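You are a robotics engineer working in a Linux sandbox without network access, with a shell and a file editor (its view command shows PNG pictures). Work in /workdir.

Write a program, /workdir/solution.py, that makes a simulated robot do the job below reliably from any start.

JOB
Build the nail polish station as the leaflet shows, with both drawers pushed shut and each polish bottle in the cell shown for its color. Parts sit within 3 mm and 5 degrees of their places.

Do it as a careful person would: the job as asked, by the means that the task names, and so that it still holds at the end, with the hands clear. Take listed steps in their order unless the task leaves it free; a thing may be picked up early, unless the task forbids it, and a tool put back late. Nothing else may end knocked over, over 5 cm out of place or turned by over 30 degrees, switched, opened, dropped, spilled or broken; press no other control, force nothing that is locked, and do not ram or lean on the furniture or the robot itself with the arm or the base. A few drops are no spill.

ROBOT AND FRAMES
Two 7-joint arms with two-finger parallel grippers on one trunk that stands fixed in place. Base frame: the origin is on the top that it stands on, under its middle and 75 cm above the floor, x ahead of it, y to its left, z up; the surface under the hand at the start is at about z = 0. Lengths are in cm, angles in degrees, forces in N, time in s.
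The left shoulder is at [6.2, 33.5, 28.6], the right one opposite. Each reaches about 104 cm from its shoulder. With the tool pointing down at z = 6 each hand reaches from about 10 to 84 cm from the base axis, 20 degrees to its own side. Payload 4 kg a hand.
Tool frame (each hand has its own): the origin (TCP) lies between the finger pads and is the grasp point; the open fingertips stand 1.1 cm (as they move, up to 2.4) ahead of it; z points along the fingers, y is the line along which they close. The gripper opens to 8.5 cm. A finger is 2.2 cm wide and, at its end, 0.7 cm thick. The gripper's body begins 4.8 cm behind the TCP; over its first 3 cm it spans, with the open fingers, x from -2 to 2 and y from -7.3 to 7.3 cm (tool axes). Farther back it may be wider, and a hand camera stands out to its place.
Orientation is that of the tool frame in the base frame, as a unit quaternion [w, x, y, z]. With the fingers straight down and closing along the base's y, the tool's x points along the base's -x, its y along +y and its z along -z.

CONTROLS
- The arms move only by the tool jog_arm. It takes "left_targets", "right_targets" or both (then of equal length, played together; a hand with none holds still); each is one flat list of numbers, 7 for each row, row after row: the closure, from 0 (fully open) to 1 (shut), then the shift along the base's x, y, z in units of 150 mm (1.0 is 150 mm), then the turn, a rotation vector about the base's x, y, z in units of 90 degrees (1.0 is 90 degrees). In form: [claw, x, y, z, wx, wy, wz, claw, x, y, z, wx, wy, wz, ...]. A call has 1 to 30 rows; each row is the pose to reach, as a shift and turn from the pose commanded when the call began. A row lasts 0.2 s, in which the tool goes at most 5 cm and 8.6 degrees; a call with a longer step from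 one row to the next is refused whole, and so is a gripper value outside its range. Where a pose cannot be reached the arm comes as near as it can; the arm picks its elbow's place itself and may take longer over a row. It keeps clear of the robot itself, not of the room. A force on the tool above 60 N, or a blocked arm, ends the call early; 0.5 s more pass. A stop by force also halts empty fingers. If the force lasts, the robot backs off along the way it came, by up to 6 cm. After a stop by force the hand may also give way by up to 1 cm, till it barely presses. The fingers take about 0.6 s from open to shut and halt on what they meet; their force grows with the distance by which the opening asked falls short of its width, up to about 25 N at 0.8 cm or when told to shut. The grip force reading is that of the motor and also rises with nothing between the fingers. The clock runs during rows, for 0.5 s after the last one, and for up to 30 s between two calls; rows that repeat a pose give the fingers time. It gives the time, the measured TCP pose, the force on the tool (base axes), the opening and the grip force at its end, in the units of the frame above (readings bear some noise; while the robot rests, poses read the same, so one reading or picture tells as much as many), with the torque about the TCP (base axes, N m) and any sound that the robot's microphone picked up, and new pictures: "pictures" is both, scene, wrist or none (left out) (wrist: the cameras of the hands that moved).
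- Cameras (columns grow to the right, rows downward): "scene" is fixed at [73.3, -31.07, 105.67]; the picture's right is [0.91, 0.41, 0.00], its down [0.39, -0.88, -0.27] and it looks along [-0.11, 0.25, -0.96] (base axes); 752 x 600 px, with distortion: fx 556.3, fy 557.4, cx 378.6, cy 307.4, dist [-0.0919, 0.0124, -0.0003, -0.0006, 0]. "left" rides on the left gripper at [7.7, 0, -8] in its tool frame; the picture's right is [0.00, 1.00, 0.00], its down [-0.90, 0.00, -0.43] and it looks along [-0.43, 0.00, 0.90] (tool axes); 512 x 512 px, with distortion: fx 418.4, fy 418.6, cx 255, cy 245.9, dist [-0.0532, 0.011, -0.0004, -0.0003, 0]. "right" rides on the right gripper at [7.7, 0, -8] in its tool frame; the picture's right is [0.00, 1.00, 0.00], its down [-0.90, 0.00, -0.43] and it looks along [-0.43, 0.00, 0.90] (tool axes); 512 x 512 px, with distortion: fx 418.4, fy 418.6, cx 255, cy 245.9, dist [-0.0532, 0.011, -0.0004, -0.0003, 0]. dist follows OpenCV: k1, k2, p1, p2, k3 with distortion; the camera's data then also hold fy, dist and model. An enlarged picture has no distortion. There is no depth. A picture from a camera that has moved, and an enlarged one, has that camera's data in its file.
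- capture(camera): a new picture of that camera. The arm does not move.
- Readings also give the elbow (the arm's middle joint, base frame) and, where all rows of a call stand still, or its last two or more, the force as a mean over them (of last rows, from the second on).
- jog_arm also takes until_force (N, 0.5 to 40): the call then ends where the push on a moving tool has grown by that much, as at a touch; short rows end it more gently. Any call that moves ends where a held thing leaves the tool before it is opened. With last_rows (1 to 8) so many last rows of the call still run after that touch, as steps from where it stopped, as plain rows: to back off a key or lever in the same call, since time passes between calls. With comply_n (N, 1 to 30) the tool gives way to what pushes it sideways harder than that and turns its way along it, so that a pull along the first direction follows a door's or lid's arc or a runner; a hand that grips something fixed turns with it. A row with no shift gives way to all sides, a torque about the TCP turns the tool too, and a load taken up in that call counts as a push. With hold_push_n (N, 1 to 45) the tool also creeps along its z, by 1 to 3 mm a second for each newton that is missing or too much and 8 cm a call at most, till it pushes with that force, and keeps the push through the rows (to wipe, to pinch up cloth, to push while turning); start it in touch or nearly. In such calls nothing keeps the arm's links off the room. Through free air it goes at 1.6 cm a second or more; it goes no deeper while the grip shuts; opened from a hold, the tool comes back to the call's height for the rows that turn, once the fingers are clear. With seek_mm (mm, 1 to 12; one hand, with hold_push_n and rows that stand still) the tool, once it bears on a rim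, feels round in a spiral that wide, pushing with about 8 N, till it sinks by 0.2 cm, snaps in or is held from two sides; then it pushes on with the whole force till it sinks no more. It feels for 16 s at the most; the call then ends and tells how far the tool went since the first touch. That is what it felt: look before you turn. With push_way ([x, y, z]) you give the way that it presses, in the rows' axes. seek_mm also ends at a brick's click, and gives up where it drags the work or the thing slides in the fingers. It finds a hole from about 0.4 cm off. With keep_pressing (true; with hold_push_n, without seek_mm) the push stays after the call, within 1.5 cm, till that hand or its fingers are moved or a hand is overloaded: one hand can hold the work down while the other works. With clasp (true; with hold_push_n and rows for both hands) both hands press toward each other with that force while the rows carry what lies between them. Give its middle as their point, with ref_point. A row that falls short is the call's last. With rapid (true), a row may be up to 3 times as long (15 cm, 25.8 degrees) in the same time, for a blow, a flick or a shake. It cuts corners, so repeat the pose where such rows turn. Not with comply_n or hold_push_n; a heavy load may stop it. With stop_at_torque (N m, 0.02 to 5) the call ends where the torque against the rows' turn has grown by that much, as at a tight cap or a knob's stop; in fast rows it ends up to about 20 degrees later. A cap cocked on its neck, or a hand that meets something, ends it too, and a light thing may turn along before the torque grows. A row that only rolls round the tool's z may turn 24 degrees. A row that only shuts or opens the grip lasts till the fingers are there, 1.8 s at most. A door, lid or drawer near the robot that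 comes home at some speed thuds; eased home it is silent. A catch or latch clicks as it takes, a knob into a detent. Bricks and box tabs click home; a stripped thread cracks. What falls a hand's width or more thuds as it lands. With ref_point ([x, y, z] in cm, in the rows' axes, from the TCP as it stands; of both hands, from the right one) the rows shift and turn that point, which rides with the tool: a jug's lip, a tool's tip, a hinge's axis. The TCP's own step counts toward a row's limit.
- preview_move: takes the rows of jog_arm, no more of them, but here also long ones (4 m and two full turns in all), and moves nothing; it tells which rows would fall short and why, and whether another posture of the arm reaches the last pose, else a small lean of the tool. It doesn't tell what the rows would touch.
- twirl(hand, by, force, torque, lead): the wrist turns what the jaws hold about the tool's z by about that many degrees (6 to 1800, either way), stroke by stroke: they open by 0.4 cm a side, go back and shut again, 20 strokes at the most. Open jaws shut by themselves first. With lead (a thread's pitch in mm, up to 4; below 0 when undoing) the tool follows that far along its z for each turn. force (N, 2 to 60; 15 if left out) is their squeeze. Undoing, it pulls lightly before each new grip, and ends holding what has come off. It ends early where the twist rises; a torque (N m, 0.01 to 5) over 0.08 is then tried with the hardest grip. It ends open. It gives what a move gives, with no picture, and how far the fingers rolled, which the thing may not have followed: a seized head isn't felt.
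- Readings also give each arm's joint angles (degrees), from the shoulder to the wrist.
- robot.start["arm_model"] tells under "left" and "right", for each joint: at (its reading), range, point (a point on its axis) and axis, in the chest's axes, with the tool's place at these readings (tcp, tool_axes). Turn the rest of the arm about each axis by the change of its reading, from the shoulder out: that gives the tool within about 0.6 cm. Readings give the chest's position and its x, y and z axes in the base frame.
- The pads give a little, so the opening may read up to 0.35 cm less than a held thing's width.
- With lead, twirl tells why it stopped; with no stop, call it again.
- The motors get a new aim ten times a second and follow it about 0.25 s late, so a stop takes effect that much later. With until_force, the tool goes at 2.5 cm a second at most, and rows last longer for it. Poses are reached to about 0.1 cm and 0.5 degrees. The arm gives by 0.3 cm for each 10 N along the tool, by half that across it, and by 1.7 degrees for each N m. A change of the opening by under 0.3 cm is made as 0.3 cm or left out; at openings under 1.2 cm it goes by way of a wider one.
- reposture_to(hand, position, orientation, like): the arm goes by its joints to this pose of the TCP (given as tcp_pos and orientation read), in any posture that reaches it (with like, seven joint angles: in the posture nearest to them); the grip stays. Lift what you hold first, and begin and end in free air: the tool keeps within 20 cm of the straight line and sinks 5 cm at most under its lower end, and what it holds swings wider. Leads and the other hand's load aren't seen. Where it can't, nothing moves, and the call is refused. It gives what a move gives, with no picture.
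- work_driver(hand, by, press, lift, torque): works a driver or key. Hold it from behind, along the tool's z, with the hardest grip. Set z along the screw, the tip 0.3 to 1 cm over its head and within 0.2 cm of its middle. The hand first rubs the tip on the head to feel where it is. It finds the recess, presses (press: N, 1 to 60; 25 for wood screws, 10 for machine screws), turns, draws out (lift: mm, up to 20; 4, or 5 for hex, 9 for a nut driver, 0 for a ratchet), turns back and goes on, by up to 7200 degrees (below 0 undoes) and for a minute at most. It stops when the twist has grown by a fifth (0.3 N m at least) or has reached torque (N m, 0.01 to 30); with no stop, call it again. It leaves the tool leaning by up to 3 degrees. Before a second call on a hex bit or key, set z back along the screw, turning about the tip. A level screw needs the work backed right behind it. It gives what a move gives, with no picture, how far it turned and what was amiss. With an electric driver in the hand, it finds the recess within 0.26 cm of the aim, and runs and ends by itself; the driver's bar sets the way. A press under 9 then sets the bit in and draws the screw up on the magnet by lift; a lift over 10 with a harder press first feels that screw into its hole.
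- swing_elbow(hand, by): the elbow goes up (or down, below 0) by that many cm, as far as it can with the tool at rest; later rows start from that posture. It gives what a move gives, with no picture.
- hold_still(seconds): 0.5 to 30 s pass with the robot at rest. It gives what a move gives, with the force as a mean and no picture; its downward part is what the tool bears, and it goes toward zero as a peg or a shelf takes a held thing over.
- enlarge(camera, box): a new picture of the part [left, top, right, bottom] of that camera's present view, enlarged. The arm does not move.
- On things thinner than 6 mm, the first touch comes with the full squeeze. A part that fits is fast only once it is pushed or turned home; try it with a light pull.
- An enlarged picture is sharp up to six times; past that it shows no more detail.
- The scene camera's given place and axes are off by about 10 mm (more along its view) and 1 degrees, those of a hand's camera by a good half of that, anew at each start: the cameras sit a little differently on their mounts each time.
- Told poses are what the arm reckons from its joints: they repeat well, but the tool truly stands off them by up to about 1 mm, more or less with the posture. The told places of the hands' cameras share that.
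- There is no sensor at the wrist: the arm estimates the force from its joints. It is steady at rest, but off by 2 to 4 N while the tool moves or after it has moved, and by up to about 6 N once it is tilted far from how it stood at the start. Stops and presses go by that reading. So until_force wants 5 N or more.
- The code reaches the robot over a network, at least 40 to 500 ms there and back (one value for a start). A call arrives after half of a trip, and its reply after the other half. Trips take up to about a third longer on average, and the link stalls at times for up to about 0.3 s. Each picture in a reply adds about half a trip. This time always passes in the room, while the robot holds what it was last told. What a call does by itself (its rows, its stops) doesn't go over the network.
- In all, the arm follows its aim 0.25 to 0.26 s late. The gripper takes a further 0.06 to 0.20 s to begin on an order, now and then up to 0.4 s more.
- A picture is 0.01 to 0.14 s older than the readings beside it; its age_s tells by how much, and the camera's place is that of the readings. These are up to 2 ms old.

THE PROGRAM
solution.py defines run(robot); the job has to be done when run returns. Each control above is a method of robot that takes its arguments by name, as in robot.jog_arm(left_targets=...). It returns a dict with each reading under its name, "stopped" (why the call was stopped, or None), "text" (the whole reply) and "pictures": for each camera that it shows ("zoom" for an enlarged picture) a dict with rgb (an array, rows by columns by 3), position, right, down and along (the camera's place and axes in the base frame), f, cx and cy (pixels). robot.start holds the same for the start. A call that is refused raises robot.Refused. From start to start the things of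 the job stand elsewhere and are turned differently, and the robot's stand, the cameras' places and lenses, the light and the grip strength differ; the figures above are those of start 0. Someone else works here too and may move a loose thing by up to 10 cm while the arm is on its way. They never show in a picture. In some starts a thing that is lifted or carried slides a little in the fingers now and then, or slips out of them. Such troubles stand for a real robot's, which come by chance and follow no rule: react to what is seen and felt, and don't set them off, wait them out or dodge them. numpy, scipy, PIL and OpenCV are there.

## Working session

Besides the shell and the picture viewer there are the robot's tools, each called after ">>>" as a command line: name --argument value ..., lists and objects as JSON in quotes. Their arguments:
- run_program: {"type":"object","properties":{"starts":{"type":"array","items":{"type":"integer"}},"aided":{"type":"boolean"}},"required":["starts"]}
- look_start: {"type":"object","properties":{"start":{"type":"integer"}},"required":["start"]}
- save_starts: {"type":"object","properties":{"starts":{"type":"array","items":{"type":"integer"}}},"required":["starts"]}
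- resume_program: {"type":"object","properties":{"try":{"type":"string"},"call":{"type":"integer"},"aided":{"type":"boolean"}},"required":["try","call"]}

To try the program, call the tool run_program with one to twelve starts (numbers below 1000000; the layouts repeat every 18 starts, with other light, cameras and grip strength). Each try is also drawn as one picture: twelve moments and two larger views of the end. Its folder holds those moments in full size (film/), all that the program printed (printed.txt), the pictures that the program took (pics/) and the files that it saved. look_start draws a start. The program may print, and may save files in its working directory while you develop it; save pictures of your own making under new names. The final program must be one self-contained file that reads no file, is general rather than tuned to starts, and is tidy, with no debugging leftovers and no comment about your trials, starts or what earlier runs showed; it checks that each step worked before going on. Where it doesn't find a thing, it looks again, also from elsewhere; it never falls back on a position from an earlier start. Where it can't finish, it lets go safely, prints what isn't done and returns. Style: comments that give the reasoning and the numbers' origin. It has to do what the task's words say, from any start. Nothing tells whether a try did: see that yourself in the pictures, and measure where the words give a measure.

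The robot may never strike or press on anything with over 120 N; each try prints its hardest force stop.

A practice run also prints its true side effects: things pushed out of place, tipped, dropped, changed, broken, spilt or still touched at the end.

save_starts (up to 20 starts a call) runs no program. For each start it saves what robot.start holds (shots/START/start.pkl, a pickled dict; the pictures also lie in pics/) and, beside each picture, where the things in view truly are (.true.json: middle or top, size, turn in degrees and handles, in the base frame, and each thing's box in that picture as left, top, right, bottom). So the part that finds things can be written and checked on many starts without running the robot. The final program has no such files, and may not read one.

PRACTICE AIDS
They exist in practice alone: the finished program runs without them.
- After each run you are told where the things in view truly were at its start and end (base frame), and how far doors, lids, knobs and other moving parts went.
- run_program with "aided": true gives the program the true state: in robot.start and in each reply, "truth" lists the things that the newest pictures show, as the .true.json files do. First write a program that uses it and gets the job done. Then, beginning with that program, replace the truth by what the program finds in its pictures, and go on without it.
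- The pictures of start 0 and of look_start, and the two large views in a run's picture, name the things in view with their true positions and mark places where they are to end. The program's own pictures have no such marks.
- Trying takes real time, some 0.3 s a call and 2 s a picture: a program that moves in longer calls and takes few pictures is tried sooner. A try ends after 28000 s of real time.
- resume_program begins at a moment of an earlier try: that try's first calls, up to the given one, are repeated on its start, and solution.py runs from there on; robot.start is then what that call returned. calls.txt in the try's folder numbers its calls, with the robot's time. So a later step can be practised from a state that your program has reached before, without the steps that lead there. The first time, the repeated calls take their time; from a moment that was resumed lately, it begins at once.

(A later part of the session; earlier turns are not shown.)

>>> run_program --starts '[33,35,22,39,51,54,55,56,60,61,64,67]'

```text
start 33: the program ran to its end; ended at 1326 s after 685 calls; force stops 0; side effects: none; picture: runs/035_start33/film.png
truly, at the start (base frame, cm): station base middle [57.8, 0.8, 0.9], turned 70.0 degrees; short panel middle [81.2, -29.1, 3.1], turned 135.0 degrees; short panel middle [75.5, -23.5, 3.1], turned 135.0 degrees; short panel middle [69.9, -17.8, 3.1], turned 135.0 degrees; long panel middle [68.2, -27.9, 3.1], turned 135.0 degrees; bamboo tray middle [18.5, 9.8, 2.8], turned 145.0 degrees; small drawer middle [37.9, 16.4, 2.7], turned -39.0 degrees; small drawer middle [30.3, 22.2, 2.7], turned 140.0 degrees; long divider middle [65.4, -30.8, 1.9], turned 135.0 degrees; short divider middle [78.3,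 -26.3, 1.9], turned 135.0 degrees; short divider middle [72.7, -20.6, 1.9], turned 135.0 degrees; short divider middle [67.0, -15.0, 1.9], turned 135.0 degrees; polish bottle middle [85.4, -16.0, 4.8], turned 58.0 degrees; polish bottle middle [24.7, 35.4, 1.7], turned -126.0 degrees; polish bottle middle [43.5, 24.0, 4.4], turned 140.0 degrees; polish bottle middle [87.1, -21.8, 4.8], turned 135.0 degrees
truly, at the end (base frame, cm): station base middle [54.5, 1.9, 0.9], turned 78.0 degrees; short panel middle [56.3, 10.6, 3.5], turned 78.0 degrees; bamboo tray middle [53.9, 2.2, 7.8], turned 77.0 degrees; small drawer middle [55.9, 6.1, 3.7], turned 78.0 degrees; small drawer middle [54.0, -2.5, 3.7], turned 78.0 degrees; long divider middle [54.9, 2.0, 8.3], turned 77.0 degrees; short divider middle [55.8, 6.1, 8.3], turned -103.0 degrees; short divider middle [54.9, 2.0, 8.3], turned 77.0 degrees; short divider middle [54.0, -2.2, 8.3], turned 77.0 degrees; polish bottle middle [55.6, -4.6, 10.4], turned 60.0 degrees; polish bottle middle [56.5, -0.5, 10.4], turned -159.0 degrees; polish bottle middle [57.4, 3.6, 10.4], turned 173.0 degrees; polish bottle middle [58.4, 7.8, 10.4], turned -178.0 degrees; polish bottle middle [51.5, -3.8, 10.4], turned 158.0 degrees; polish bottle middle [52.4, 0.4, 10.4], turned 168.0 degrees; polish bottle middle [53.4, 4.5, 10.4], turned -51.0 degrees
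the orange bottle: no grip on the orange bottle suits both where it is and where it goes
DONE real 2396 cpu 267

start 35: the program ran to its end; ended at 1520 s after 744 calls; force stops 0; side effects: none; picture: runs/035_start35/film.png
truly, at the start (base frame, cm): station base middle [49.5, -2.6, 0.9], turned 20.0 degrees; short panel middle [51.8, -43.0, 3.1], turned 90.0 degrees; short panel middle [51.8, -35.0, 3.1], turned 90.0 degrees; short panel middle [51.8, -27.0, 3.1], turned 90.0 degrees; long panel middle [43.5, -33.0, 3.1], turned 90.0 degrees; bamboo tray middle [38.2, 23.0, 2.8], turned 90.0 degrees; small drawer middle [51.7, 17.0, 2.7], turned 90.0 degrees; small drawer middle [52.3, 36.7, 2.6], turned 22.0 degrees; long divider middle [39.5, -33.0, 1.9], turned 90.0 degrees; short divider middle [51.8, -39.0, 1.9], turned 90.0 degrees; short divider middle [51.8, -31.0, 1.9], turned 90.0 degrees; short divider middle [51.8, -23.0, 1.9], turned 90.0 degrees; polish bottle middle [61.2, -30.0, 4.8], turned 90.0 degrees; polish bottle middle [61.5, 32.0, 4.4], turned 90.0 degrees; polish bottle middle [61.5, 20.0, 4.4], turned 90.0 degrees; polish bottle middle [43.2, -45.1, 4.8], turned 36.0 degrees
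truly, at the end (base frame, cm): station base middle [49.1, -1.4, 0.9], turned 19.0 degrees; short panel middle [57.5, 1.6, 3.5], turned -161.0 degrees; bamboo tray middle [49.0, -0.7, 7.8], turned 19.0 degrees; small drawer middle [45.2, -3.3, 3.7], turned 19.0 degrees; small drawer middle [53.4, -0.4, 3.7], turned 19.0 degrees; long divider middle [49.4, -1.6, 8.3], turned -161.0 degrees; short divider middle [53.4, -0.1, 8.3], turned -161.0 degrees; short divider middle [49.4, -1.6, 8.3], turned -161.0 degrees; short divider middle [45.4, -3.0, 8.3], turned -161.0 degrees; polish bottle middle [44.1, -5.7, 10.4], turned 94.0 degrees; polish bottle middle [48.1, -4.2, 10.4], turned 109.0 degrees; polish bottle middle [52.1, -2.9, 10.4], turned 34.0 degrees; polish bottle middle [56.1, -1.5, 10.4], turned 101.0 degrees; polish bottle middle [42.7, -1.7, 10.4], turned 19.0 degrees; polish bottle middle [46.7, -0.4, 10.4], turned 1.0 degrees; polish bottle middle [50.7, 1.0, 10.4], turned 79.0 degrees
the second drawer: no grip on the drawer suits both where it is and where it goes
the second drawer: the base is not where it should show in the pictures
the teal bottle: the left arm was stopped: stopped in row 5 (left hand): the held thing left the tool; the commanded pose is now the measured one
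DONE real 2546 cpu 260

start 22: the program ran to its end; ended at 1405 s after 722 calls; force stops 0; side effects: none; picture: runs/035_start22/film.png
truly, at the start (base frame, cm): station base middle [48.8, -5.1, 0.9], turned 25.0 degrees; short panel middle [81.2, -29.1, 3.1], turned 135.0 degrees; short panel middle [75.5, -23.5, 3.1], turned 135.0 degrees; short panel middle [69.9, -17.8, 3.1], turned 135.0 degrees; long panel middle [68.2, -27.9, 3.1], turned 135.0 degrees; bamboo tray middle [14.7, 7.8, 2.8], turned -47.0 degrees; small drawer middle [35.3, 11.8, 2.7], turned -101.0 degrees; small drawer middle [24.4, 27.9, 2.5], turned -142.0 degrees; long divider middle [65.4, -30.8, 1.9], turned 135.0 degrees; short divider middle [78.3, -26.3, 1.9], turned 135.0 degrees; short divider middle [72.7, -20.6, 1.9], turned 135.0 degrees; short divider middle [67.0, -15.0, 1.9], turned 135.0 degrees; polish bottle middle [76.7, -9.8, 4.8], turned -130.0 degrees; polish bottle middle [32.2, 32.6, 4.4], turned -41.0 degrees; polish bottle middle [45.4, 23.9, 4.4], turned -152.0 degrees; polish bottle middle [83.7, -34.2, 3.6], turned 99.0 degrees
truly, at the end (base frame, cm): station base middle [46.6, -4.1, 0.9], turned 25.0 degrees; short panel middle [54.5, -0.2, 3.5], turned -155.0 degrees; long panel middle [44.2, 0.9, 3.5], turned 25.0 degrees; bamboo tray middle [46.4, -3.5, 7.8], turned 25.0 degrees; small drawer middle [42.8, -6.4, 3.7], turned 25.0 degrees; small drawer middle [50.8, -2.6, 3.7], turned 25.0 degrees; long divider middle [46.9, -4.4, 8.3], turned -155.0 degrees; short divider middle [50.7, -2.6, 8.3], turned -155.0 degrees; short divider middle [46.9, -4.4, 8.3], turned -155.0 degrees; short divider middle [43.0, -6.2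, 8.3], turned -155.0 degrees; polish bottle middle [42.0, -9.0, 10.4], turned -74.0 degrees; polish bottle middle [45.9, -7.2, 10.4], turned -61.0 degrees; polish bottle middle [49.7, -5.5, 10.4], turned 172.0 degrees; polish bottle middle [53.5, -3.6, 10.4], turned -100.0 degrees; polish bottle middle [40.3, -5.2, 10.4], turned 144.0 degrees; polish bottle middle [44.1, -3.4, 10.4], turned 14.0 degrees
the second drawer: no grip on the drawer suits both where it is and where it goes
the right divider: the right arm was stopped: stopped in row 6 (right hand): the held thing left the tool; the commanded pose is now the measured one
DONE real 2429 cpu 260

start 39: the program ran to its end; ended at 1369 s after 609 calls; force stops 0; side effects: none; picture: runs/035_start39/film.png
truly, at the start (base frame, cm): station base middle [56.3, 2.7, 0.9], turned -71.0 degrees; short panel middle [81.2, -29.1, 3.1], turned 135.0 degrees; short panel middle [75.5, -23.5, 3.1], turned 135.0 degrees; short panel middle [69.9, -17.8, 3.1], turned 135.0 degrees; long panel middle [68.2, -27.9, 3.1], turned 135.0 degrees; bamboo tray middle [19.0, 6.2, 2.8], turned -138.0 degrees; small drawer middle [38.7, 13.2, 2.7], turned 135.0 degrees; small drawer middle [30.2, 21.7, 2.7], turned 135.0 degrees; long divider middle [65.4, -30.8, 1.9], turned 135.0 degrees; short divider middle [78.3, -26.3, 1.9], turned 135.0 degrees; short divider middle [72.7, -20.6, 1.9], turned 135.0 degrees; short divider middle [67.0, -15.0, 1.9], turned 135.0 degrees; polish bottle middle [79.8, -12.7, 4.8], turned -165.0 degrees; polish bottle middle [22.7, 33.2, 1.7], turned -143.0 degrees; polish bottle middle [43.5, 22.3, 4.4], turned 135.0 degrees; polish bottle middle [91.5, -25.2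, 3.6], turned -129.0 degrees
truly, at the end (base frame, cm): station base middle [56.3, 2.7, 0.9], turned -71.0 degrees; long panel middle [61.6, 4.6, 3.5], turned 109.0 degrees; bamboo tray middle [56.0, 2.6, 7.8], turned 109.0 degrees; small drawer middle [38.7, 13.2, 2.7], turned 135.0 degrees; small drawer middle [30.2, 21.7, 2.7], turned 135.0 degrees; long divider middle [65.4, -30.8, 1.9], turned 135.0 degrees; short divider middle [78.3, -26.3, 1.9], turned 135.0 degrees; short divider middle [72.7, -20.6, 1.9], turned 135.0 degrees; short divider middle [67.0, -15.0, 1.9], turned 135.0 degrees; polish bottle middle [79.8, -12.7, 4.8], turned -165.0 degrees; polish bottle middle [22.7, 33.2, 1.7], turned -143.0 degrees; polish bottle middle [43.5, 22.3, 4.4], turned 135.0 degrees; polish bottle middle [91.5, -25.2, 3.6], turned -129.0 degrees; polish bottle middle [33.8, 32.8, 4.4], turned 155.0 degrees; polish bottle middle [73.4, -5.4, 4.8], turned 37.0 degrees; polish bottle middle [47.7, 18.0, 4.4], turned 135.0 degrees
the tray: the tray is not where it should show in the pictures
the tray: the base is not where it should show in the pictures
the tray: the tray is not where it should show in the pictures
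the tray: the tray is not where it should show in the pictures
the tray: the tray is not where it should show in the pictures
the tray: the tray is not where it should show in the pictures
the tray: the base is not where it should show in the pictures
the tray: the tray does not sit in its place
the tray: the left arm was stopped: stopped in row 5 (left hand): the held thing left the tool; the commanded pose is now the measured one
the tray: the base is nowhere to be seen
FAILED the tray real 2051 cpu 204

start 51: the program ran to its end; ended at 1331 s after 734 calls; force stops 0; side effects: none; picture: runs/035_start51/film.png
truly, at the start (base frame, cm): station base middle [57.8, 0.8, 0.9], turned 70.0 degrees; short panel middle [81.2, -29.1, 3.1], turned 135.0 degrees; short panel middle [75.5, -23.5, 3.1], turned 135.0 degrees; short panel middle [69.9, -17.8, 3.1], turned 135.0 degrees; long panel middle [68.2, -27.9, 3.1], turned 135.0 degrees; bamboo tray middle [18.5, 9.8, 2.8], turned 145.0 degrees; small drawer middle [37.9, 16.4, 2.7], turned -39.0 degrees; small drawer middle [30.3, 22.2, 2.7], turned 140.0 degrees; long divider middle [65.4, -30.8, 1.9], turned 135.0 degrees; short divider middle [78.3, -26.3, 1.9], turned 135.0 degrees; short divider middle [72.7, -20.6, 1.9], turned 135.0 degrees; short divider middle [67.0, -15.0, 1.9], turned 135.0 degrees; polish bottle middle [85.4, -16.0, 4.8], turned 58.0 degrees; polish bottle middle [24.7, 35.4, 1.7], turned -126.0 degrees; polish bottle middle [43.5, 24.0, 4.4], turned 140.0 degrees; polish bottle middle [87.1, -21.8, 4.8], turned 135.0 degrees
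truly, at the end (base frame, cm): station base middle [54.9, 3.7, 0.9], turned 71.0 degrees; short panel middle [57.6, 12.1, 3.5], turned 71.0 degrees; bamboo tray middle [54.4, 4.0, 7.8], turned 71.0 degrees; small drawer middle [56.7, 7.7, 3.7], turned 71.0 degrees; small drawer middle [53.9, -0.6, 3.7], turned 71.0 degrees; long divider middle [55.3, 3.7, 8.3], turned 71.0 degrees; short divider middle [56.7, 7.8, 8.3], turned -109.0 degrees; short divider middle [55.3, 3.7, 8.3], turned -109.0 degrees; short divider middle [53.9, -0.3, 8.3], turned 71.0 degrees; polish bottle middle [55.3, -2.9, 10.4], turned 144.0 degrees; polish bottle middle [56.5, 1.0, 10.4], turned 24.0 degrees; polish bottle middle [58.1, 5.0, 10.4], turned 137.0 degrees; polish bottle middle [59.3, 9.1, 10.4], turned 176.0 degrees; polish bottle middle [51.3, -1.6, 10.4], turned 61.0 degrees; polish bottle middle [52.6, 2.4, 10.4], turned 176.0 degrees; polish bottle middle [54.0, 6.3, 10.4], turned -73.0 degrees
the tray: the tray does not sit in its place
the orange bottle: no grip on the orange bottle suits both where it is and where it goes
DONE real 2342 cpu 272

start 54: the program ran to its end; ended at 1338 s after 700 calls; force stops 0; side effects: none; picture: runs/035_start54/film.png
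truly, at the start (base frame, cm): station base middle [51.5, -2.4, 0.9], turned -82.0 degrees; short panel middle [51.8, -43.0, 3.1], turned 90.0 degrees; short panel middle [51.8, -35.0, 3.1], turned 90.0 degrees; short panel middle [51.8, -27.0, 3.1], turned 90.0 degrees; long panel middle [43.5, -33.0, 3.1], turned 90.0 degrees; bamboo tray middle [38.2, 23.0, 2.8], turned 90.0 degrees; small drawer middle [51.7, 17.0, 2.7], turned 90.0 degrees; small drawer middle [53.0, 36.6, 2.6], turned 6.0 degrees; long divider middle [39.5, -33.0, 1.9], turned 90.0 degrees; short divider middle [51.8, -39.0, 1.9], turned 90.0 degrees; short divider middle [51.8, -31.0, 1.9], turned 90.0 degrees; short divider middle [51.8, -23.0, 1.9], turned 90.0 degrees; polish bottle middle [61.1, -27.3, 4.8], turned -125.0 degrees; polish bottle middle [61.5, 32.0, 4.4], turned 90.0 degrees; polish bottle middle [61.5, 20.0, 4.4], turned 90.0 degrees; polish bottle middle [52.8, -49.7, 3.6], turned -80.0 degrees
truly, at the end (base frame, cm): station base middle [51.5, -2.4, 0.9], turned -82.0 degrees; short panel middle [53.0, -11.0, 3.5], turned 98.0 degrees; short panel middle [50.4, 6.4, 3.5], turned 98.0 degrees; long panel middle [57.1, -1.6, 3.5], turned 98.0 degrees; bamboo tray middle [52.3, -2.2, 7.8], turned -82.0 degrees; long divider middle [51.3, -2.3, 8.3], turned 98.0 degrees; short divider middle [52.0, -6.5, 8.3], turned 98.0 degrees; short divider middle [51.3, -2.3, 8.3], turned 98.0 degrees; short divider middle [50.7, 1.9, 8.3], turned 98.0 degrees; polish bottle middle [48.3, 3.7, 10.4], turned -57.0 degrees; polish bottle middle [48.9, -0.5, 10.4], turned 113.0 degrees; polish bottle middle [49.5, -4.7, 10.4], turned 83.0 degrees; polish bottle middle [50.2,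 -8.9, 10.4], turned -12.0 degrees; polish bottle middle [52.6, 4.3, 10.4], turned 84.0 degrees; polish bottle middle [53.1, 0.1, 10.4], turned -156.0 degrees; polish bottle middle [53.7, -4.1, 10.4], turned 83.0 degrees
the blue bottle: no grip on the blue bottle suits both where it is and where it goes
DONE real 2398 cpu 268

start 55: the program ran to its end; ended at 1483 s after 718 calls; force stops 0; side effects: none; picture: runs/035_start55/film.png
truly, at the start (base frame, cm): station base middle [48.9, -4.7, 0.9], turned 70.0 degrees; short panel middle [81.2, -29.1, 3.1], turned 135.0 degrees; short panel middle [75.5, -23.5, 3.1], turned 135.0 degrees; short panel middle [69.9, -17.8, 3.1], turned 135.0 degrees; long panel middle [68.2, -27.9, 3.1], turned 135.0 degrees; bamboo tray middle [24.7, 8.1, 2.8], turned 137.0 degrees; small drawer middle [38.4, 13.9, 2.7], turned 137.0 degrees; small drawer middle [29.6, 22.1, 2.7], turned 137.0 degrees; long divider middle [65.4, -30.8, 1.9], turned 135.0 degrees; short divider middle [78.3, -26.3, 1.9], turned 135.0 degrees; short divider middle [72.7, -20.6, 1.9], turned 135.0 degrees; short divider middle [67.0, -15.0, 1.9], turned 135.0 degrees; polish bottle middle [78.6, -13.3, 4.8], turned 135.0 degrees; polish bottle middle [36.4, 32.6, 4.4], turned -125.0 degrees; polish bottle middle [46.2, 20.0, 4.4], turned -32.0 degrees; polish bottle middle [81.4, -35.0, 3.6], turned 139.0 degrees
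truly, at the end (base frame, cm): station base middle [45.8, -3.7, 0.9], turned 61.0 degrees; short panel middle [50.0, 4.1, 3.5], turned -119.0 degrees; bamboo tray middle [45.4, -3.4, 7.8], turned 61.0 degrees; small drawer middle [48.3, -0.1, 3.7], turned 61.0 degrees; small drawer middle [44.1, -7.8, 3.7], turned 61.0 degrees; long divider middle [46.2, -3.8, 8.3], turned 61.0 degrees; short divider middle [48.3, -0.1, 8.3], turned -119.0 degrees; short divider middle [46.2, -3.8, 8.3], turned -119.0 degrees; short divider middle [44.2, -7.6, 8.3], turned -119.0 degrees; polish bottle middle [45.0, -10.3, 10.4], turned -164.0 degrees; polish bottle middle [46.9, -6.7, 10.4], turned -179.0 degrees; polish bottle middle [49.1, -3.0, 10.4], turned -31.0 degrees; polish bottle middle [51.2, 0.7, 10.4], turned 110.0 degrees; polish bottle middle [41.3, -8.4, 10.4], turned 65.0 degrees; polish bottle middle [43.3, -4.7, 10.4], turned -85.0 degrees; polish bottle middle [45.5, -1.0, 10.4], turned -66.0 degrees
the teal bottle: no grip on the teal bottle suits both where it is and where it goes
the mirror: the right arm was stopped: stopped in row 7 (right hand): the held thing left the tool; the commanded pose is now the measured one
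DONE real 2553 cpu 284

start 56: the program ran to its end; ended at 1233 s after 703 calls; force stops 0; side effects: none; picture: runs/035_start56/film.png
truly, at the start (base frame, cm): station base middle [54.3, -3.4, 0.9], turned -165.0 degrees; short panel middle [81.2, -29.1, 3.1], turned 135.0 degrees; short panel middle [75.5, -23.5, 3.1], turned 135.0 degrees; short panel middle [69.9, -17.8, 3.1], turned 135.0 degrees; long panel middle [68.2, -27.9, 3.1], turned 135.0 degrees; bamboo tray middle [18.2, 11.5, 2.8], turned -29.0 degrees; small drawer middle [38.7, 13.2, 2.7], turned 135.0 degrees; small drawer middle [30.2, 21.7, 2.7], turned 135.0 degrees; long divider middle [65.4, -30.8, 1.9], turned 135.0 degrees; short divider middle [78.3, -26.3, 1.9], turned 135.0 degrees; short divider middle [72.7, -20.6, 1.9], turned 135.0 degrees; short divider middle [67.0, -15.0, 1.9], turned 135.0 degrees; polish bottle middle [78.6, -13.3, 4.8], turned 135.0 degrees; polish bottle middle [20.6, 31.2, 1.7], turned 44.0 degrees; polish bottle middle [47.4, 22.5, 4.4], turned 113.0 degrees; polish bottle middle [86.8, -30.1, 3.6], turned 148.0 degrees
truly, at the end (base frame, cm): station base middle [54.3, -3.4, 0.9], turned -165.0 degrees; short panel middle [45.9, -5.8, 3.5], turned -165.0 degrees; short panel middle [62.8, -1.1, 3.5], turned -165.0 degrees; short panel middle [54.4, -3.5, 3.5], turned -165.0 degrees; bamboo tray middle [54.6, -4.0, 7.8], turned -165.0 degrees; small drawer middle [58.4, -1.8, 3.7], turned -165.0 degrees; small drawer middle [49.9, -4.1, 3.7], turned -165.0 degrees; long divider middle [54.3, -3.0, 8.3], turned -165.0 degrees; short divider middle [50.2, -4.2, 8.3], turned -165.0 degrees; short divider middle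 [54.3, -3.0, 8.3], turned -165.0 degrees; short divider middle [58.4, -1.9, 8.3], turned -165.0 degrees; polish bottle middle [59.9, 0.7, 10.4], turned 180.0 degrees; polish bottle middle [55.8, -0.5, 10.4], turned -132.0 degrees; polish bottle middle [51.7, -1.5, 10.4], turned 128.0 degrees; polish bottle middle [47.7, -2.6, 10.4], turned 149.0 degrees; polish bottle middle [61.0, -3.4, 10.4], turned -44.0 degrees
the orange bottle: no grip on the orange bottle suits both where it is and where it goes
the mirror: the right arm was stopped: stopped in row 5 (right hand): the held thing left the tool; the commanded pose is now the measured one
DONE real 2275 cpu 249

start 60: the program ran to its end; ended at 1534 s after 712 calls; force stops 0; side effects: none; picture: runs/035_start60/film.png
truly, at the start (base frame, cm): station base middle [46.6, -1.2, 0.9], turned 35.0 degrees; short panel middle [74.1, -22.1, 3.1], turned 135.0 degrees; short panel middle [68.4, -16.4, 3.1], turned 135.0 degrees; short panel middle [62.8, -10.7, 3.1], turned 135.0 degrees; long panel middle [61.2, -20.9, 3.1], turned 135.0 degrees; bamboo tray middle [17.8, 15.0, 2.8], turned 135.0 degrees; small drawer middle [31.6, 20.3, 2.7], turned 135.0 degrees; small drawer middle [25.0, 30.5, 2.7], turned 126.0 degrees; long divider middle [58.3, -23.7, 1.9], turned 135.0 degrees; short divider middle [71.3, -19.2, 1.9], turned 135.0 degrees; short divider middle [65.6, -13.6, 1.9], turned 135.0 degrees; short divider middle [60.0, -7.9, 1.9], turned 135.0 degrees; polish bottle middle [71.6, -6.2, 4.8], turned 135.0 degrees; polish bottle middle [15.2, 32.7, 3.6], turned -27.0 degrees; polish bottle middle [39.7, 29.3, 4.4], turned 91.0 degrees; polish bottle middle [87.8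, -21.4, 1.7], turned 43.0 degrees
truly, at the end (base frame, cm): station base middle [43.8, 3.0, 0.9], turned 43.0 degrees; short panel middle [50.1, 9.1, 3.5], turned -137.0 degrees; bamboo tray middle [43.4, 3.5, 7.8], turned 43.0 degrees; small drawer middle [40.9, -0.3, 3.7], turned 43.0 degrees; small drawer middle [47.3, 5.7, 3.7], turned 43.0 degrees; long divider middle [44.1, 2.8, 8.3], turned -137.0 degrees; short divider middle [47.2, 5.7, 8.3], turned -137.0 degrees; short divider middle [44.1, 2.8, 8.3], turned -137.0 degrees; short divider middle [41.0, -0.1, 8.3], turned -137.0 degrees; polish bottle middle [40.9, -3.1, 10.4], turned -179.0 degrees; polish bottle middle [44.0, -0.2, 10.4], turned -17.0 degrees; polish bottle middle [47.0, 2.7, 10.4], turned 74.0 degrees; polish bottle middle [50.2, 5.6, 10.4], turned 126.0 degrees; polish bottle middle [37.9, 0.0, 10.4], turned 112.0 degrees; polish bottle middle [41.1, 2.9, 10.4], turned 133.0 degrees; polish bottle middle [44.2, 5.8, 10.4], turned -175.0 degrees
the green bottle: no grip on the green bottle suits both where it is and where it goes
DONE real 2542 cpu 254

start 61: the program ran to its end; ended at 1227 s after 690 calls; force stops 0; side effects: none; picture: runs/035_start61/film.png
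truly, at the start (base frame, cm): station base middle [57.8, -0.5, 0.9], turned -152.0 degrees; short panel middle [81.2, -29.1, 3.1], turned 135.0 degrees; short panel middle [75.5, -23.5, 3.1], turned 135.0 degrees; short panel middle [69.9, -17.8, 3.1], turned 135.0 degrees; long panel middle [68.2, -27.9, 3.1], turned 135.0 degrees; bamboo tray middle [24.9, 7.9, 2.8], turned 135.0 degrees; small drawer middle [38.7, 13.2, 2.7], turned 135.0 degrees; small drawer middle [26.5, 25.6, 2.7], turned 132.0 degrees; long divider middle [65.4, -30.8, 1.9], turned 135.0 degrees; short divider middle [78.3, -26.3, 1.9], turned 135.0 degrees; short divider middle [72.7, -20.6, 1.9], turned 135.0 degrees; short divider middle [67.0, -15.0, 1.9], turned 135.0 degrees; polish bottle middle [78.6, -13.3, 4.8], turned 135.0 degrees; polish bottle middle [27.8, 37.8, 1.7], turned 51.0 degrees; polish bottle middle [43.5, 22.3, 4.4], turned 135.0 degrees; polish bottle middle [88.8, -28.6, 3.6], turned -168.0 degrees
truly, at the end (base frame, cm): station base middle [58.4, -1.6, 0.9], turned -152.0 degrees; short panel middle [50.7, -5.8, 3.5], turned -152.0 degrees; short panel middle [66.3, 2.4, 3.5], turned -152.0 degrees; short panel middle [58.5, -1.7, 3.5], turned -152.0 degrees; bamboo tray middle [58.8, -2.2, 7.8], turned -152.0 degrees; small drawer middle [54.4, -3.2, 3.7], turned -152.0 degrees; small drawer middle [62.1, 0.9, 3.7], turned -152.0 degrees; long divider middle [58.4, -1.3, 8.3], turned -152.0 degrees; short divider middle [54.6, -3.3, 8.3], turned -152.0 degrees; short divider middle [58.4, -1.3, 8.3], turned -152.0 degrees; short divider middle [62.1, 0.6, 8.3], turned -152.0 degrees; polish bottle middle [63.0, 3.5, 10.4], turned -168.0 degrees;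 polish bottle middle [59.2, 1.5, 10.4], turned 174.0 degrees; polish bottle middle [55.5, -0.5, 10.4], turned 118.0 degrees; polish bottle middle [51.9, -2.4, 10.4], turned -170.0 degrees; polish bottle middle [65.0, -0.2, 10.4], turned 87.0 degrees
the orange bottle: no grip on the orange bottle suits both where it is and where it goes
DONE real 2214 cpu 246

start 64: the program ran to its end; ended at 1412 s after 698 calls; force stops 0; side effects: none; picture: runs/035_start64/film.png
truly, at the start (base frame, cm): station base middle [53.8, -3.7, 0.9], turned 150.0 degrees; short panel middle [81.2, -29.1, 3.1], turned 135.0 degrees; short panel middle [75.5, -23.5, 3.1], turned 135.0 degrees; short panel middle [69.9, -17.8, 3.1], turned 135.0 degrees; long panel middle [68.2, -27.9, 3.1], turned 135.0 degrees; bamboo tray middle [19.4, 5.6, 2.8], turned -131.0 degrees; small drawer middle [44.9, 21.5, 2.7], turned 143.0 degrees; small drawer middle [30.3, 21.8, 2.7], turned 135.0 degrees; long divider middle [65.4, -30.8, 1.9], turned 135.0 degrees; short divider middle [78.3, -26.3, 1.9], turned 135.0 degrees; short divider middle [72.7, -20.6, 1.9], turned 135.0 degrees; short divider middle [67.0, -15.0, 1.9], turned 135.0 degrees; polish bottle middle [78.6, -13.3, 4.8], turned 135.0 degrees; polish bottle middle [16.4, 27.1, 1.7], turned -135.0 degrees; polish bottle middle [28.7, 33.8, 3.6], turned 99.0 degrees; polish bottle middle [87.1, -21.8, 4.8], turned 135.0 degrees
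truly, at the end (base frame, cm): station base middle [53.8, -3.8, 0.9], turned 150.0 degrees; short panel middle [46.1, 0.5, 3.5], turned 150.0 degrees; short panel middle [61.4, -8.2, 3.5], turned 150.0 degrees; short panel middle [53.8, -3.9, 3.5], turned 150.0 degrees; bamboo tray middle [53.6, -4.4, 7.8], turned 150.0 degrees; small drawer middle [50.1, -1.2, 3.7], turned 150.0 degrees; small drawer middle [57.9, -5.6, 3.7], turned 150.0 degrees; long divider middle [54.1, -3.5, 8.3], turned 150.0 degrees; short divider middle [50.4, -1.4, 8.3], turned 150.0 degrees; short divider middle [54.1, -3.5, 8.3], turned 150.0 degrees; short divider middle [57.8, -5.6, 8.3], turned 150.0 degrees; polish bottle middle [60.6, -4.8, 10.4], turned 165.0 degrees; polish bottle middle [56.9, -2.7, 10.4], turned 117.0 degrees; polish bottle middle [53.3, -0.5, 10.4], turned -5.0 degrees; polish bottle middle [49.7, 1.4, 10.4], turned 46.0 degrees; polish bottle middle [58.6, -8.4, 10.4], turned -1.0 degrees
the second drawer: no grip on the drawer suits both where it is and where it goes
the orange bottle: no grip on the orange bottle suits both where it is and where it goes
DONE real 2497 cpu 274

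start 67: the program ran to its end; ended at 1458 s after 693 calls; force stops 0; side effects: none; picture: runs/035_start67/film.png
truly, at the start (base frame, cm): station base middle [46.0, -5.4, 0.9], turned -24.0 degrees; short panel middle [51.8, -43.0, 3.1], turned 90.0 degrees; short panel middle [51.8, -35.0, 3.1], turned 90.0 degrees; short panel middle [51.8, -27.0, 3.1], turned 90.0 degrees; long panel middle [43.5, -33.0, 3.1], turned 90.0 degrees; bamboo tray middle [32.0, 29.3, 2.8], turned -177.0 degrees; small drawer middle [51.7, 17.0, 2.7], turned 90.0 degrees; small drawer middle [49.3, 33.5, 2.7], turned -91.0 degrees; long divider middle [39.5, -33.0, 1.9], turned 90.0 degrees; short divider middle [51.8, -39.0, 1.9], turned 90.0 degrees; short divider middle [51.8, -31.0, 1.9], turned 90.0 degrees; short divider middle [51.8, -23.0, 1.9], turned 90.0 degrees; polish bottle middle [61.2, -30.0, 4.8], turned 90.0 degrees; polish bottle middle [61.9, 40.6, 1.7], turned 1.0 degrees; polish bottle middle [63.1, 17.4, 4.4], turned 147.0 degrees; polish bottle middle [51.3, -52.5, 1.7], turned -1.0 degrees
truly, at the end (base frame, cm): station base middle [54.2, -1.1, 0.9], turned -25.0 degrees; short panel middle [62.3, -4.7, 3.5], turned 155.0 degrees; short panel middle [46.3, 2.7, 3.5], turned 155.0 degrees; long panel middle [56.5, 3.9, 3.5], turned 155.0 degrees; bamboo tray middle [54.5, -0.5, 7.8], turned -25.0 degrees; small drawer middle [50.0, 0.3, 3.7], turned -25.0 degrees; small drawer middle [58.0, -3.4, 3.7], turned -25.0 degrees; long divider middle [54.1, -1.4, 8.3], turned 155.0 degrees; short divider middle [57.9, -3.2, 8.3], turned 155.0 degrees; short divider middle [54.1, -1.4, 8.3], turned 155.0 degrees; short divider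 middle [50.2, 0.4, 8.3], turned 155.0 degrees; polish bottle middle [47.4, -0.6, 10.4], turned 50.0 degrees; polish bottle middle [51.3, -2.4, 10.4], turned -36.0 degrees; polish bottle middle [55.1, -4.3, 10.4], turned 107.0 degrees; polish bottle middle [59.0, -6.0, 10.4], turned -100.0 degrees; polish bottle middle [49.1, 3.2, 10.4], turned 119.0 degrees
DONE real 2507 cpu 244
```

```bash
cd /workdir; grep -n "tray\|trouble" runs/035_start39/trace.txt | cut -c1-200 | head -70; cat cat.py; ls runs/035_start55/ | head -5; ls runs/035_start55/film
```

```text
13:13 c33 t101 settle tray 0.99 649
177:177 c161 t375 plan tray right [-0 4.42 4.01 0 180 0] 0.39
178:178 c167 t392 settle tray 0.98 504
179:179 c167 t392 approach tray 0.14 0.37
180:180 c169 t395 settle tray 0.98 322
181:181 c169 t395 approach tray 0.13 0.47
182:182 c171 t400 grip tray 2.86 2.85
184:184 c177 t415 measure tray [0.02 0.01 -0.02 0.17 0.42 0.15] [0.12 0.02 -0.04 -0.2 0.1 -0.33]
185:185 c177 t415 confirm tray [0.95 0.97] [186 577]
187:187 c178 t419 CK  over tray
189:189 c187 t443 measure tray [-0.01 -0 0 0.17 0.2 0.46] [0.1 0.06 -0.08 -0.01 0.05 -0.25]
190:190 c187 t443 confirm tray [0.95 0.97 0.95] [185 582 508]
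192:192 c189 t450 lower tray 0.0 -0.08 [0.2 2.1 -0.2] None
194:194 c191 t450 measure tray [0.01 0.02 0.02 0.19 0.23 0.08] [-0.02 -0.05 0.03 -0.09 0.01 -0.3]
195:195 c191 t450 confirm tray [0.95 0.97] [186 575]
197:197 c191 t450 home tray 0.51 -0.12 [-0.07 0.49 -0.13 0.15 0.03 0.1]
199:199 c201 t476 measure tray [-0.01 0 -0.01 0.04 0.16 0.39] [0.16 0.08 -0.02 -0.07 0.09 -0.37]
200:200 c201 t476 confirm tray [0.95 0.97 0.97] [183 578 508]
202:202 c203 t483 lower tray 0.0 -0.07 [0.7 1 -0.1] None
204:204 c205 t483 measure tray [-0 0.02 0.01 0.17 0.2 0.12] [-0.02 -0.03 0.03 -0.06 0.03 -0.25]
205:205 c205 t483 confirm tray [0.95 0.97] [185 582]
207:207 c205 t483 home tray 0.14 -0.1 [-0.04 0.11 0.01 0.04 -0.03 0.15]
209:209 c209 t489 verify tray 0.43 0.32 [0.01 0.4 0.34 -0.18 -0.11 -0.11]
211:211 c209 t489 confirm tray [0.23 0.98] [404 681]
212:212 c210 t489 trouble  the tray is not where it should show in the pictures
213:213 c210 t489 CK  trouble
215:215 c216 t507 plan tray left [0 4.42 4.01 -180 0 0] 0.11
216:216 c220 t514 settle tray 0.98 515
217:217 c220 t514 approach tray 0.8 0.71
218:218 c221 t518 plan tray left [0 4.42 4.01 -180 0 0] 0.02
219:219 c225 t520 settle tray 0.98 494
220:220 c225 t520 approach tray 0.03 0.03
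221:221 c227 t524 settle tray 0.98 317
222:222 c227 t524 approach tray 0.09 0.91
223:223 c229 t529 grip tray 2.86 2.85
225:225 c236 t542 measure tray [-0.02 0.05 0 0.52 0.36 0.09] [0.11 0.03 0.02 -0.03 -0.2 0.18]
226:226 c236 t542 confirm tray [0.96 0.92] [179 620]
228:228 c237 t547 CK  over tray
230:230 c246 t563 measure tray [-0.04 0.07 0.02 0.49 0.22 -0.2] [0.06 0.01 -0 -0.02 -0.01 0.09]
231:231 c246 t563 confirm tray [0.95 0.95 0.94] [188 606 504]
233:233 c248 t570 lower tray 0.0 -0.06 [0.2 0.2 2.3] None
235:235 c250 t570 measure tray [-0.02 0.05 0.02 0.49 0.3 0.21] [0.09 0.02 0.01 -0.01 -0.21 0.21]
236:236 c250 t570 confirm tray [0.96 0.94] [179 606]
238:238 c250 t570 home tray 0.11 -0.05 [0.01 0.05 -0.04 0.02 0.01 0.31]
240:240 c254 t578 verify tray 0.11 -0.1 [-0.02 0.01 -0.03 0.01 0.08 0.48]
242:242 c255 t578 trouble  the base is not where it should show in the pictures
243:243 c255 t578 CK  trouble
245:245 c261 t596 plan tray right [-0 4.42 4.01 0 180 0] 0.12
246:246 c266 t603 settle tray 0.98 500
247:247 c266 t603 approach tray 0.15 0.73
248:248 c268 t607 settle tray 0.97 316
249:249 c268 t607 approach tray 0.18 0.85
250:250 c270 t611 grip tray 2.86 2.85
252:252 c277 t623 measure tray [-0.04 0.01 0.02 -0.35 0.23 0.38] [0.11 0.03 -0.01 -0.2 0.13 -0.36]
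253:253 c277 t623 confirm tray [0.94 0.98] [184 582]
255:255 c278 t627 CK  over tray
257:257 c287 t650 measure tray [-0.06 0 0.02 -0.45 -0.04 0.52] [0.16 0.06 -0.03 -0.09 0.03 -0.38]
258:258 c287 t650 confirm tray [0.95 0.97 0.96] [184 578 511]
260:260 c289 t656 lower tray 0.0 0.36 [-0.9 2.7 -2.3] stopped in row 6 (right hand): the force on the tool changed
262:262 c291 t656 measure tray [-0.04 0.01 0.03 -0.33 -0.03 0.25] [0 -0.04 0.02 -0.08 0.05 -0.2]
263:263 c291 t656 confirm tray [0.95 0.96] [185 579]
265:265 c291 t656 home tray 0.32 0.3 [-0.03 0.24 0.41 0.06 0.14 0.41]
267:267 c301 t682 measure tray [-0.05 0.01 -0.01 -0.59 -0.02 0.4] [0.14 0.07 -0 -0.11 0.07 -0.39]
268:268 c301 t682 confirm tray [0.95 0.97 0.96] [184 582 515]
270:270 c303 t689 lower tray 0.0 0.33 [-0.1 1.3 -2.8] stopped in row 6 (right hand): the force on the tool changed
272:272 c305 t689 measure tray [-0.05 0.01 0.05 -0.3 0.05 0.22] [0.01 -0.05 0.02 -0.07 0.07 -0.19]
273:273 c305 t689 confirm tray [0.95 0.97] [187 583]
275:275 c305 t689 home tray 0.64 0.27 [0.06 0.39 0.39 0.34 0.16 -1.3]
276:276 c306 t694 lower tray 0 0.31 [-0.4 1.3 3.1] None
278:278 c308 t694 measure tray [-0.05 0.01 0.04 -0.23 -0.02 0.18] [0 -0.02 0.02 -0.01 0.05 -0.07]
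import sys
from PIL import Image
f=sys.argv[1:]; ims=[Image.open(n) for n in f]
W=1536 if len(ims)>2 else 1024
sc=0.75 if len(ims)>2 else 1
ims=[i.resize((int(i.width*sc),int(i.height*sc))) for i in ims]
x=y=h=0; pos=[]
for i in ims:
    if x+i.width>W and x: x=0;y+=h;h=0
    pos.append((x,y)); x+=i.width; h=max(h,i.height)
o=Image.new('RGB',(max(p[0]+i.width for p,i in zip(pos,ims)),y+h))
for p,i in zip(pos,ims): o.paste(i,p)
o.save('/workdir/v/a.jpg',quality=88)
calls.txt
ck_111.pkl
ck_127.pkl
ck_142.pkl
ck_157.pkl
00_0s.png
01_60s.png
02_164s.png
03_239s.png
04_436s.png
05_601s.png
06_778s.png
07_884s.png
08_1081s.png
09_1258s.png
10_1381s.png
11_1483s.png
```

```bash
cd /workdir; for s in 55 56; do echo == $s; grep -n "mirror\|inspect" runs/035_start$s/trace.txt | cut -c1-220; done
```

```text
== 55
657:657 c656 t1319 plan mirror right [-0 0 10.81 0 180 0] 0.4
659:659 c660 t1330 approach mirror 0.05 0.13
660:660 c663 t1336 grip mirror 0.48 0.5
665:665 c676 t1368 plate mirror [62.49 -33.97 0.57 3.82 -5.86 -44.76] [0.77 0.62 0.78]
666:666 c676 t1368 plate mirror [73.12 -27.18 -3.24 97.43 41.27 -79.16] [0.2 0.16 0.08]
667:667 c676 t1368 plate mirror [66.25 -35.32 -4.01 -42.4 72.08 27.07] [0.15 0.17 0.04]
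668:668 c676 t1368 plan mirror right [0 -0 10.81 -180 0 0] 0.42
669:669 c680 t1380 settle mirror 0.76 229
670:670 c680 t1380 approach mirror 0.28 0.9
671:671 c682 t1382 settle mirror 0.94 228
672:672 c682 t1382 approach mirror 0.51 2.35
673:673 c684 t1386 grip mirror 0.48 0.5
675:675 c692 t1405 measure mirror [0.14 -0.01 0.04 0.21 2.16 -0.35] [-0.09 -0.01 -0.06 0.11 -0.02 -0.06]
676:676 c692 t1405 confirm mirror [0.93 1] [177 256]
678:678 c693 t1411 CK  over mirror
680:680 c696 t1413 measure mirror [0.15 0.01 0.06 0.52 2.6 -0.1] [-0.01 0.11 0.01 0.09 0.09 -0.01]
681:681 c696 t1413 confirm mirror [0.94 0.96] [177 203]
683:683 c698 t1425 feed mirror 1 [-0.09 -0 -0.05 -0.11 3.73 0.06] [-1.2 1.1 -1.5] None
684:684 c699 t1431 feed mirror 1 [0.05 0.02 -0.45 -0.17 0.03 -0.25] [-1.3 0.9 -1] None
686:686 c701 t1431 measure mirror [0.14 -0.02 0.11 0.2 2.37 -0.09] [-0.06 -0.01 0.06 0.08 0.03 -0.07]
687:687 c701 t1431 confirm mirror [1 1] [126 145]
689:689 c701 t1431 home mirror 0.16 2.14 [0.07 0.03 2.13 -0.37 0.05 -0.2]
690:690 c702 t1439 lower mirror 0 0.13 [-0.4 1.1 0.2] stopped in row 10 (right hand): the force on the tool change
692:692 c704 t1439 measure mirror [0.13 -0.01 0.1 -0.08 2.35 -0.06] [-0.06 0.06 -0.02 0.04 0.03 -0.01]
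693:693 c704 t1439 confirm mirror [1 0.99] [109 129]
695:695 c704 t1439 home mirror 0.13 0.07 [-0.06 -0.06 0.06 -0.76 -0.14 -0.09]
697:697 c708 t1448 verify mirror 0.12 0.08 [-0.04 0.05 0.05 0.54 -0.28 0.1]
699:699 c708 t1448 confirm mirror [0.95 1] [205 171]
700:700 c708 t1448 CK  the mirror
703:703 c717 t1474 inspect base bas 0.87/1302 pan 0.00/11 pan 1.00/22 pan 0.00/11 pan 0.00/0 div 1.00/21 div 1.00/25 div 1.00/13 div 1.00/9 mir 0.92/176 tra 0.91/1031 dra 0.54/57 dra 0.51/57 bot 0.85/79 bot 0.45/75 bot 0
== 56
636:636 c643 t1091 plan mirror right [-0 0 10.81 0 180 0] 0.47
638:638 c648 t1102 approach mirror 0.04 0.13
639:639 c651 t1107 grip mirror 0.48 0.5
644:644 c666 t1138 plate mirror [63.39 -32.51 0.24 -1.85 0.6 -45.06] [0.74 0.56 0.69]
645:645 c666 t1138 plate mirror [63.59 -32.25 11.22 -67.72 -163.16 12.15] [0.99 1 0.86]
646:646 c666 t1138 plate mirror [62.5 -33.43 0.34 3.73 10.03 134.62] [0.99 1 0.86]
647:647 c666 t1138 plan mirror right [0 -0 10.81 -180 0 0] 0.42
648:648 c670 t1150 settle mirror 1.0 202
649:649 c670 t1150 approach mirror 0.11 0.39
650:650 c672 t1152 settle mirror 0.93 186
651:651 c672 t1152 approach mirror 0.21 0.96
652:652 c674 t1155 grip mirror 0.48 0.5
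653:653 c680 t1166 measure mirror [0.03 -0 -0.01 -0.2 0.31 -0.18] [0.11 0.1 0.03 -0.24 0 0.08]
654:654 c680 t1166 confirm mirror [0.96 0.97] [170 192]
656:656 c681 t1170 CK  over mirror
657:657 c684 t1172 measure mirror [0 -0.01 -0.02 -0.31 0.59 -0.03] [0.06 0.01 -0.02 0.03 -0.15 0.03]
658:658 c684 t1172 confirm mirror [0.87 0.97] [170 185]
660:660 c686 t1182 feed mirror 1 [-0.13 0.02 -0.02 -0.05 3.77 0.06] [-0.9 0 -0.6] None
661:661 c687 t1188 feed mirror 1 [0.01 0.03 -0.4 0.02 -0.06 -0.2] [0 -0.2 -1.3] None
662:662 c689 t1188 measure mirror [0 -0 -0 -0.3 0.64 -0.26] [0.06 -0.01 0.01 -0.02 -0.08 0.02]
663:663 c689 t1188 confirm mirror [1 0.95] [125 137]
665:665 c689 t1188 home mirror 0.06 2.05 [0.06 -0.02 2.04 0.07 -0.04 0.02]
666:666 c690 t1193 lower mirror 0 -0.04 [-2.2 -0.4 3.4] None
667:667 c692 t1193 measure mirror [0.02 -0.01 -0.02 0.2 0.75 -0.29] [0.02 -0.04 -0.05 0.04 -0.02 -0.02]
668:668 c692 t1193 confirm mirror [0.98 0.94] [109 120]
670:670 c692 t1193 home mirror 0.1 -0.08 [0.04 0.09 -0.03 0.72 -0.45 0.08]
671:671 c696 t1200 verify mirror 0.11 -0.08 [0.03 -0.08 -0.04 -0.28 -0.42 0.18]
673:673 c696 t1200 confirm mirror [0.99 0.96] [205 169]
674:674 c696 t1200 CK  the mirror
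677:677 c702 t1220 inspect base bas 0.79/1250 pan 0.00/9 pan 0.00/12 pan 0.50/12 pan 0.00/0 div 1.00/11 div 1.00/18 div 1.00/16 div 1.00/20 mir 0.78/143 tra 0.92/983 dra 0.32/56 dra 0.28/57 bot 0.92/74 bot 0.91/74 bot 0.
```

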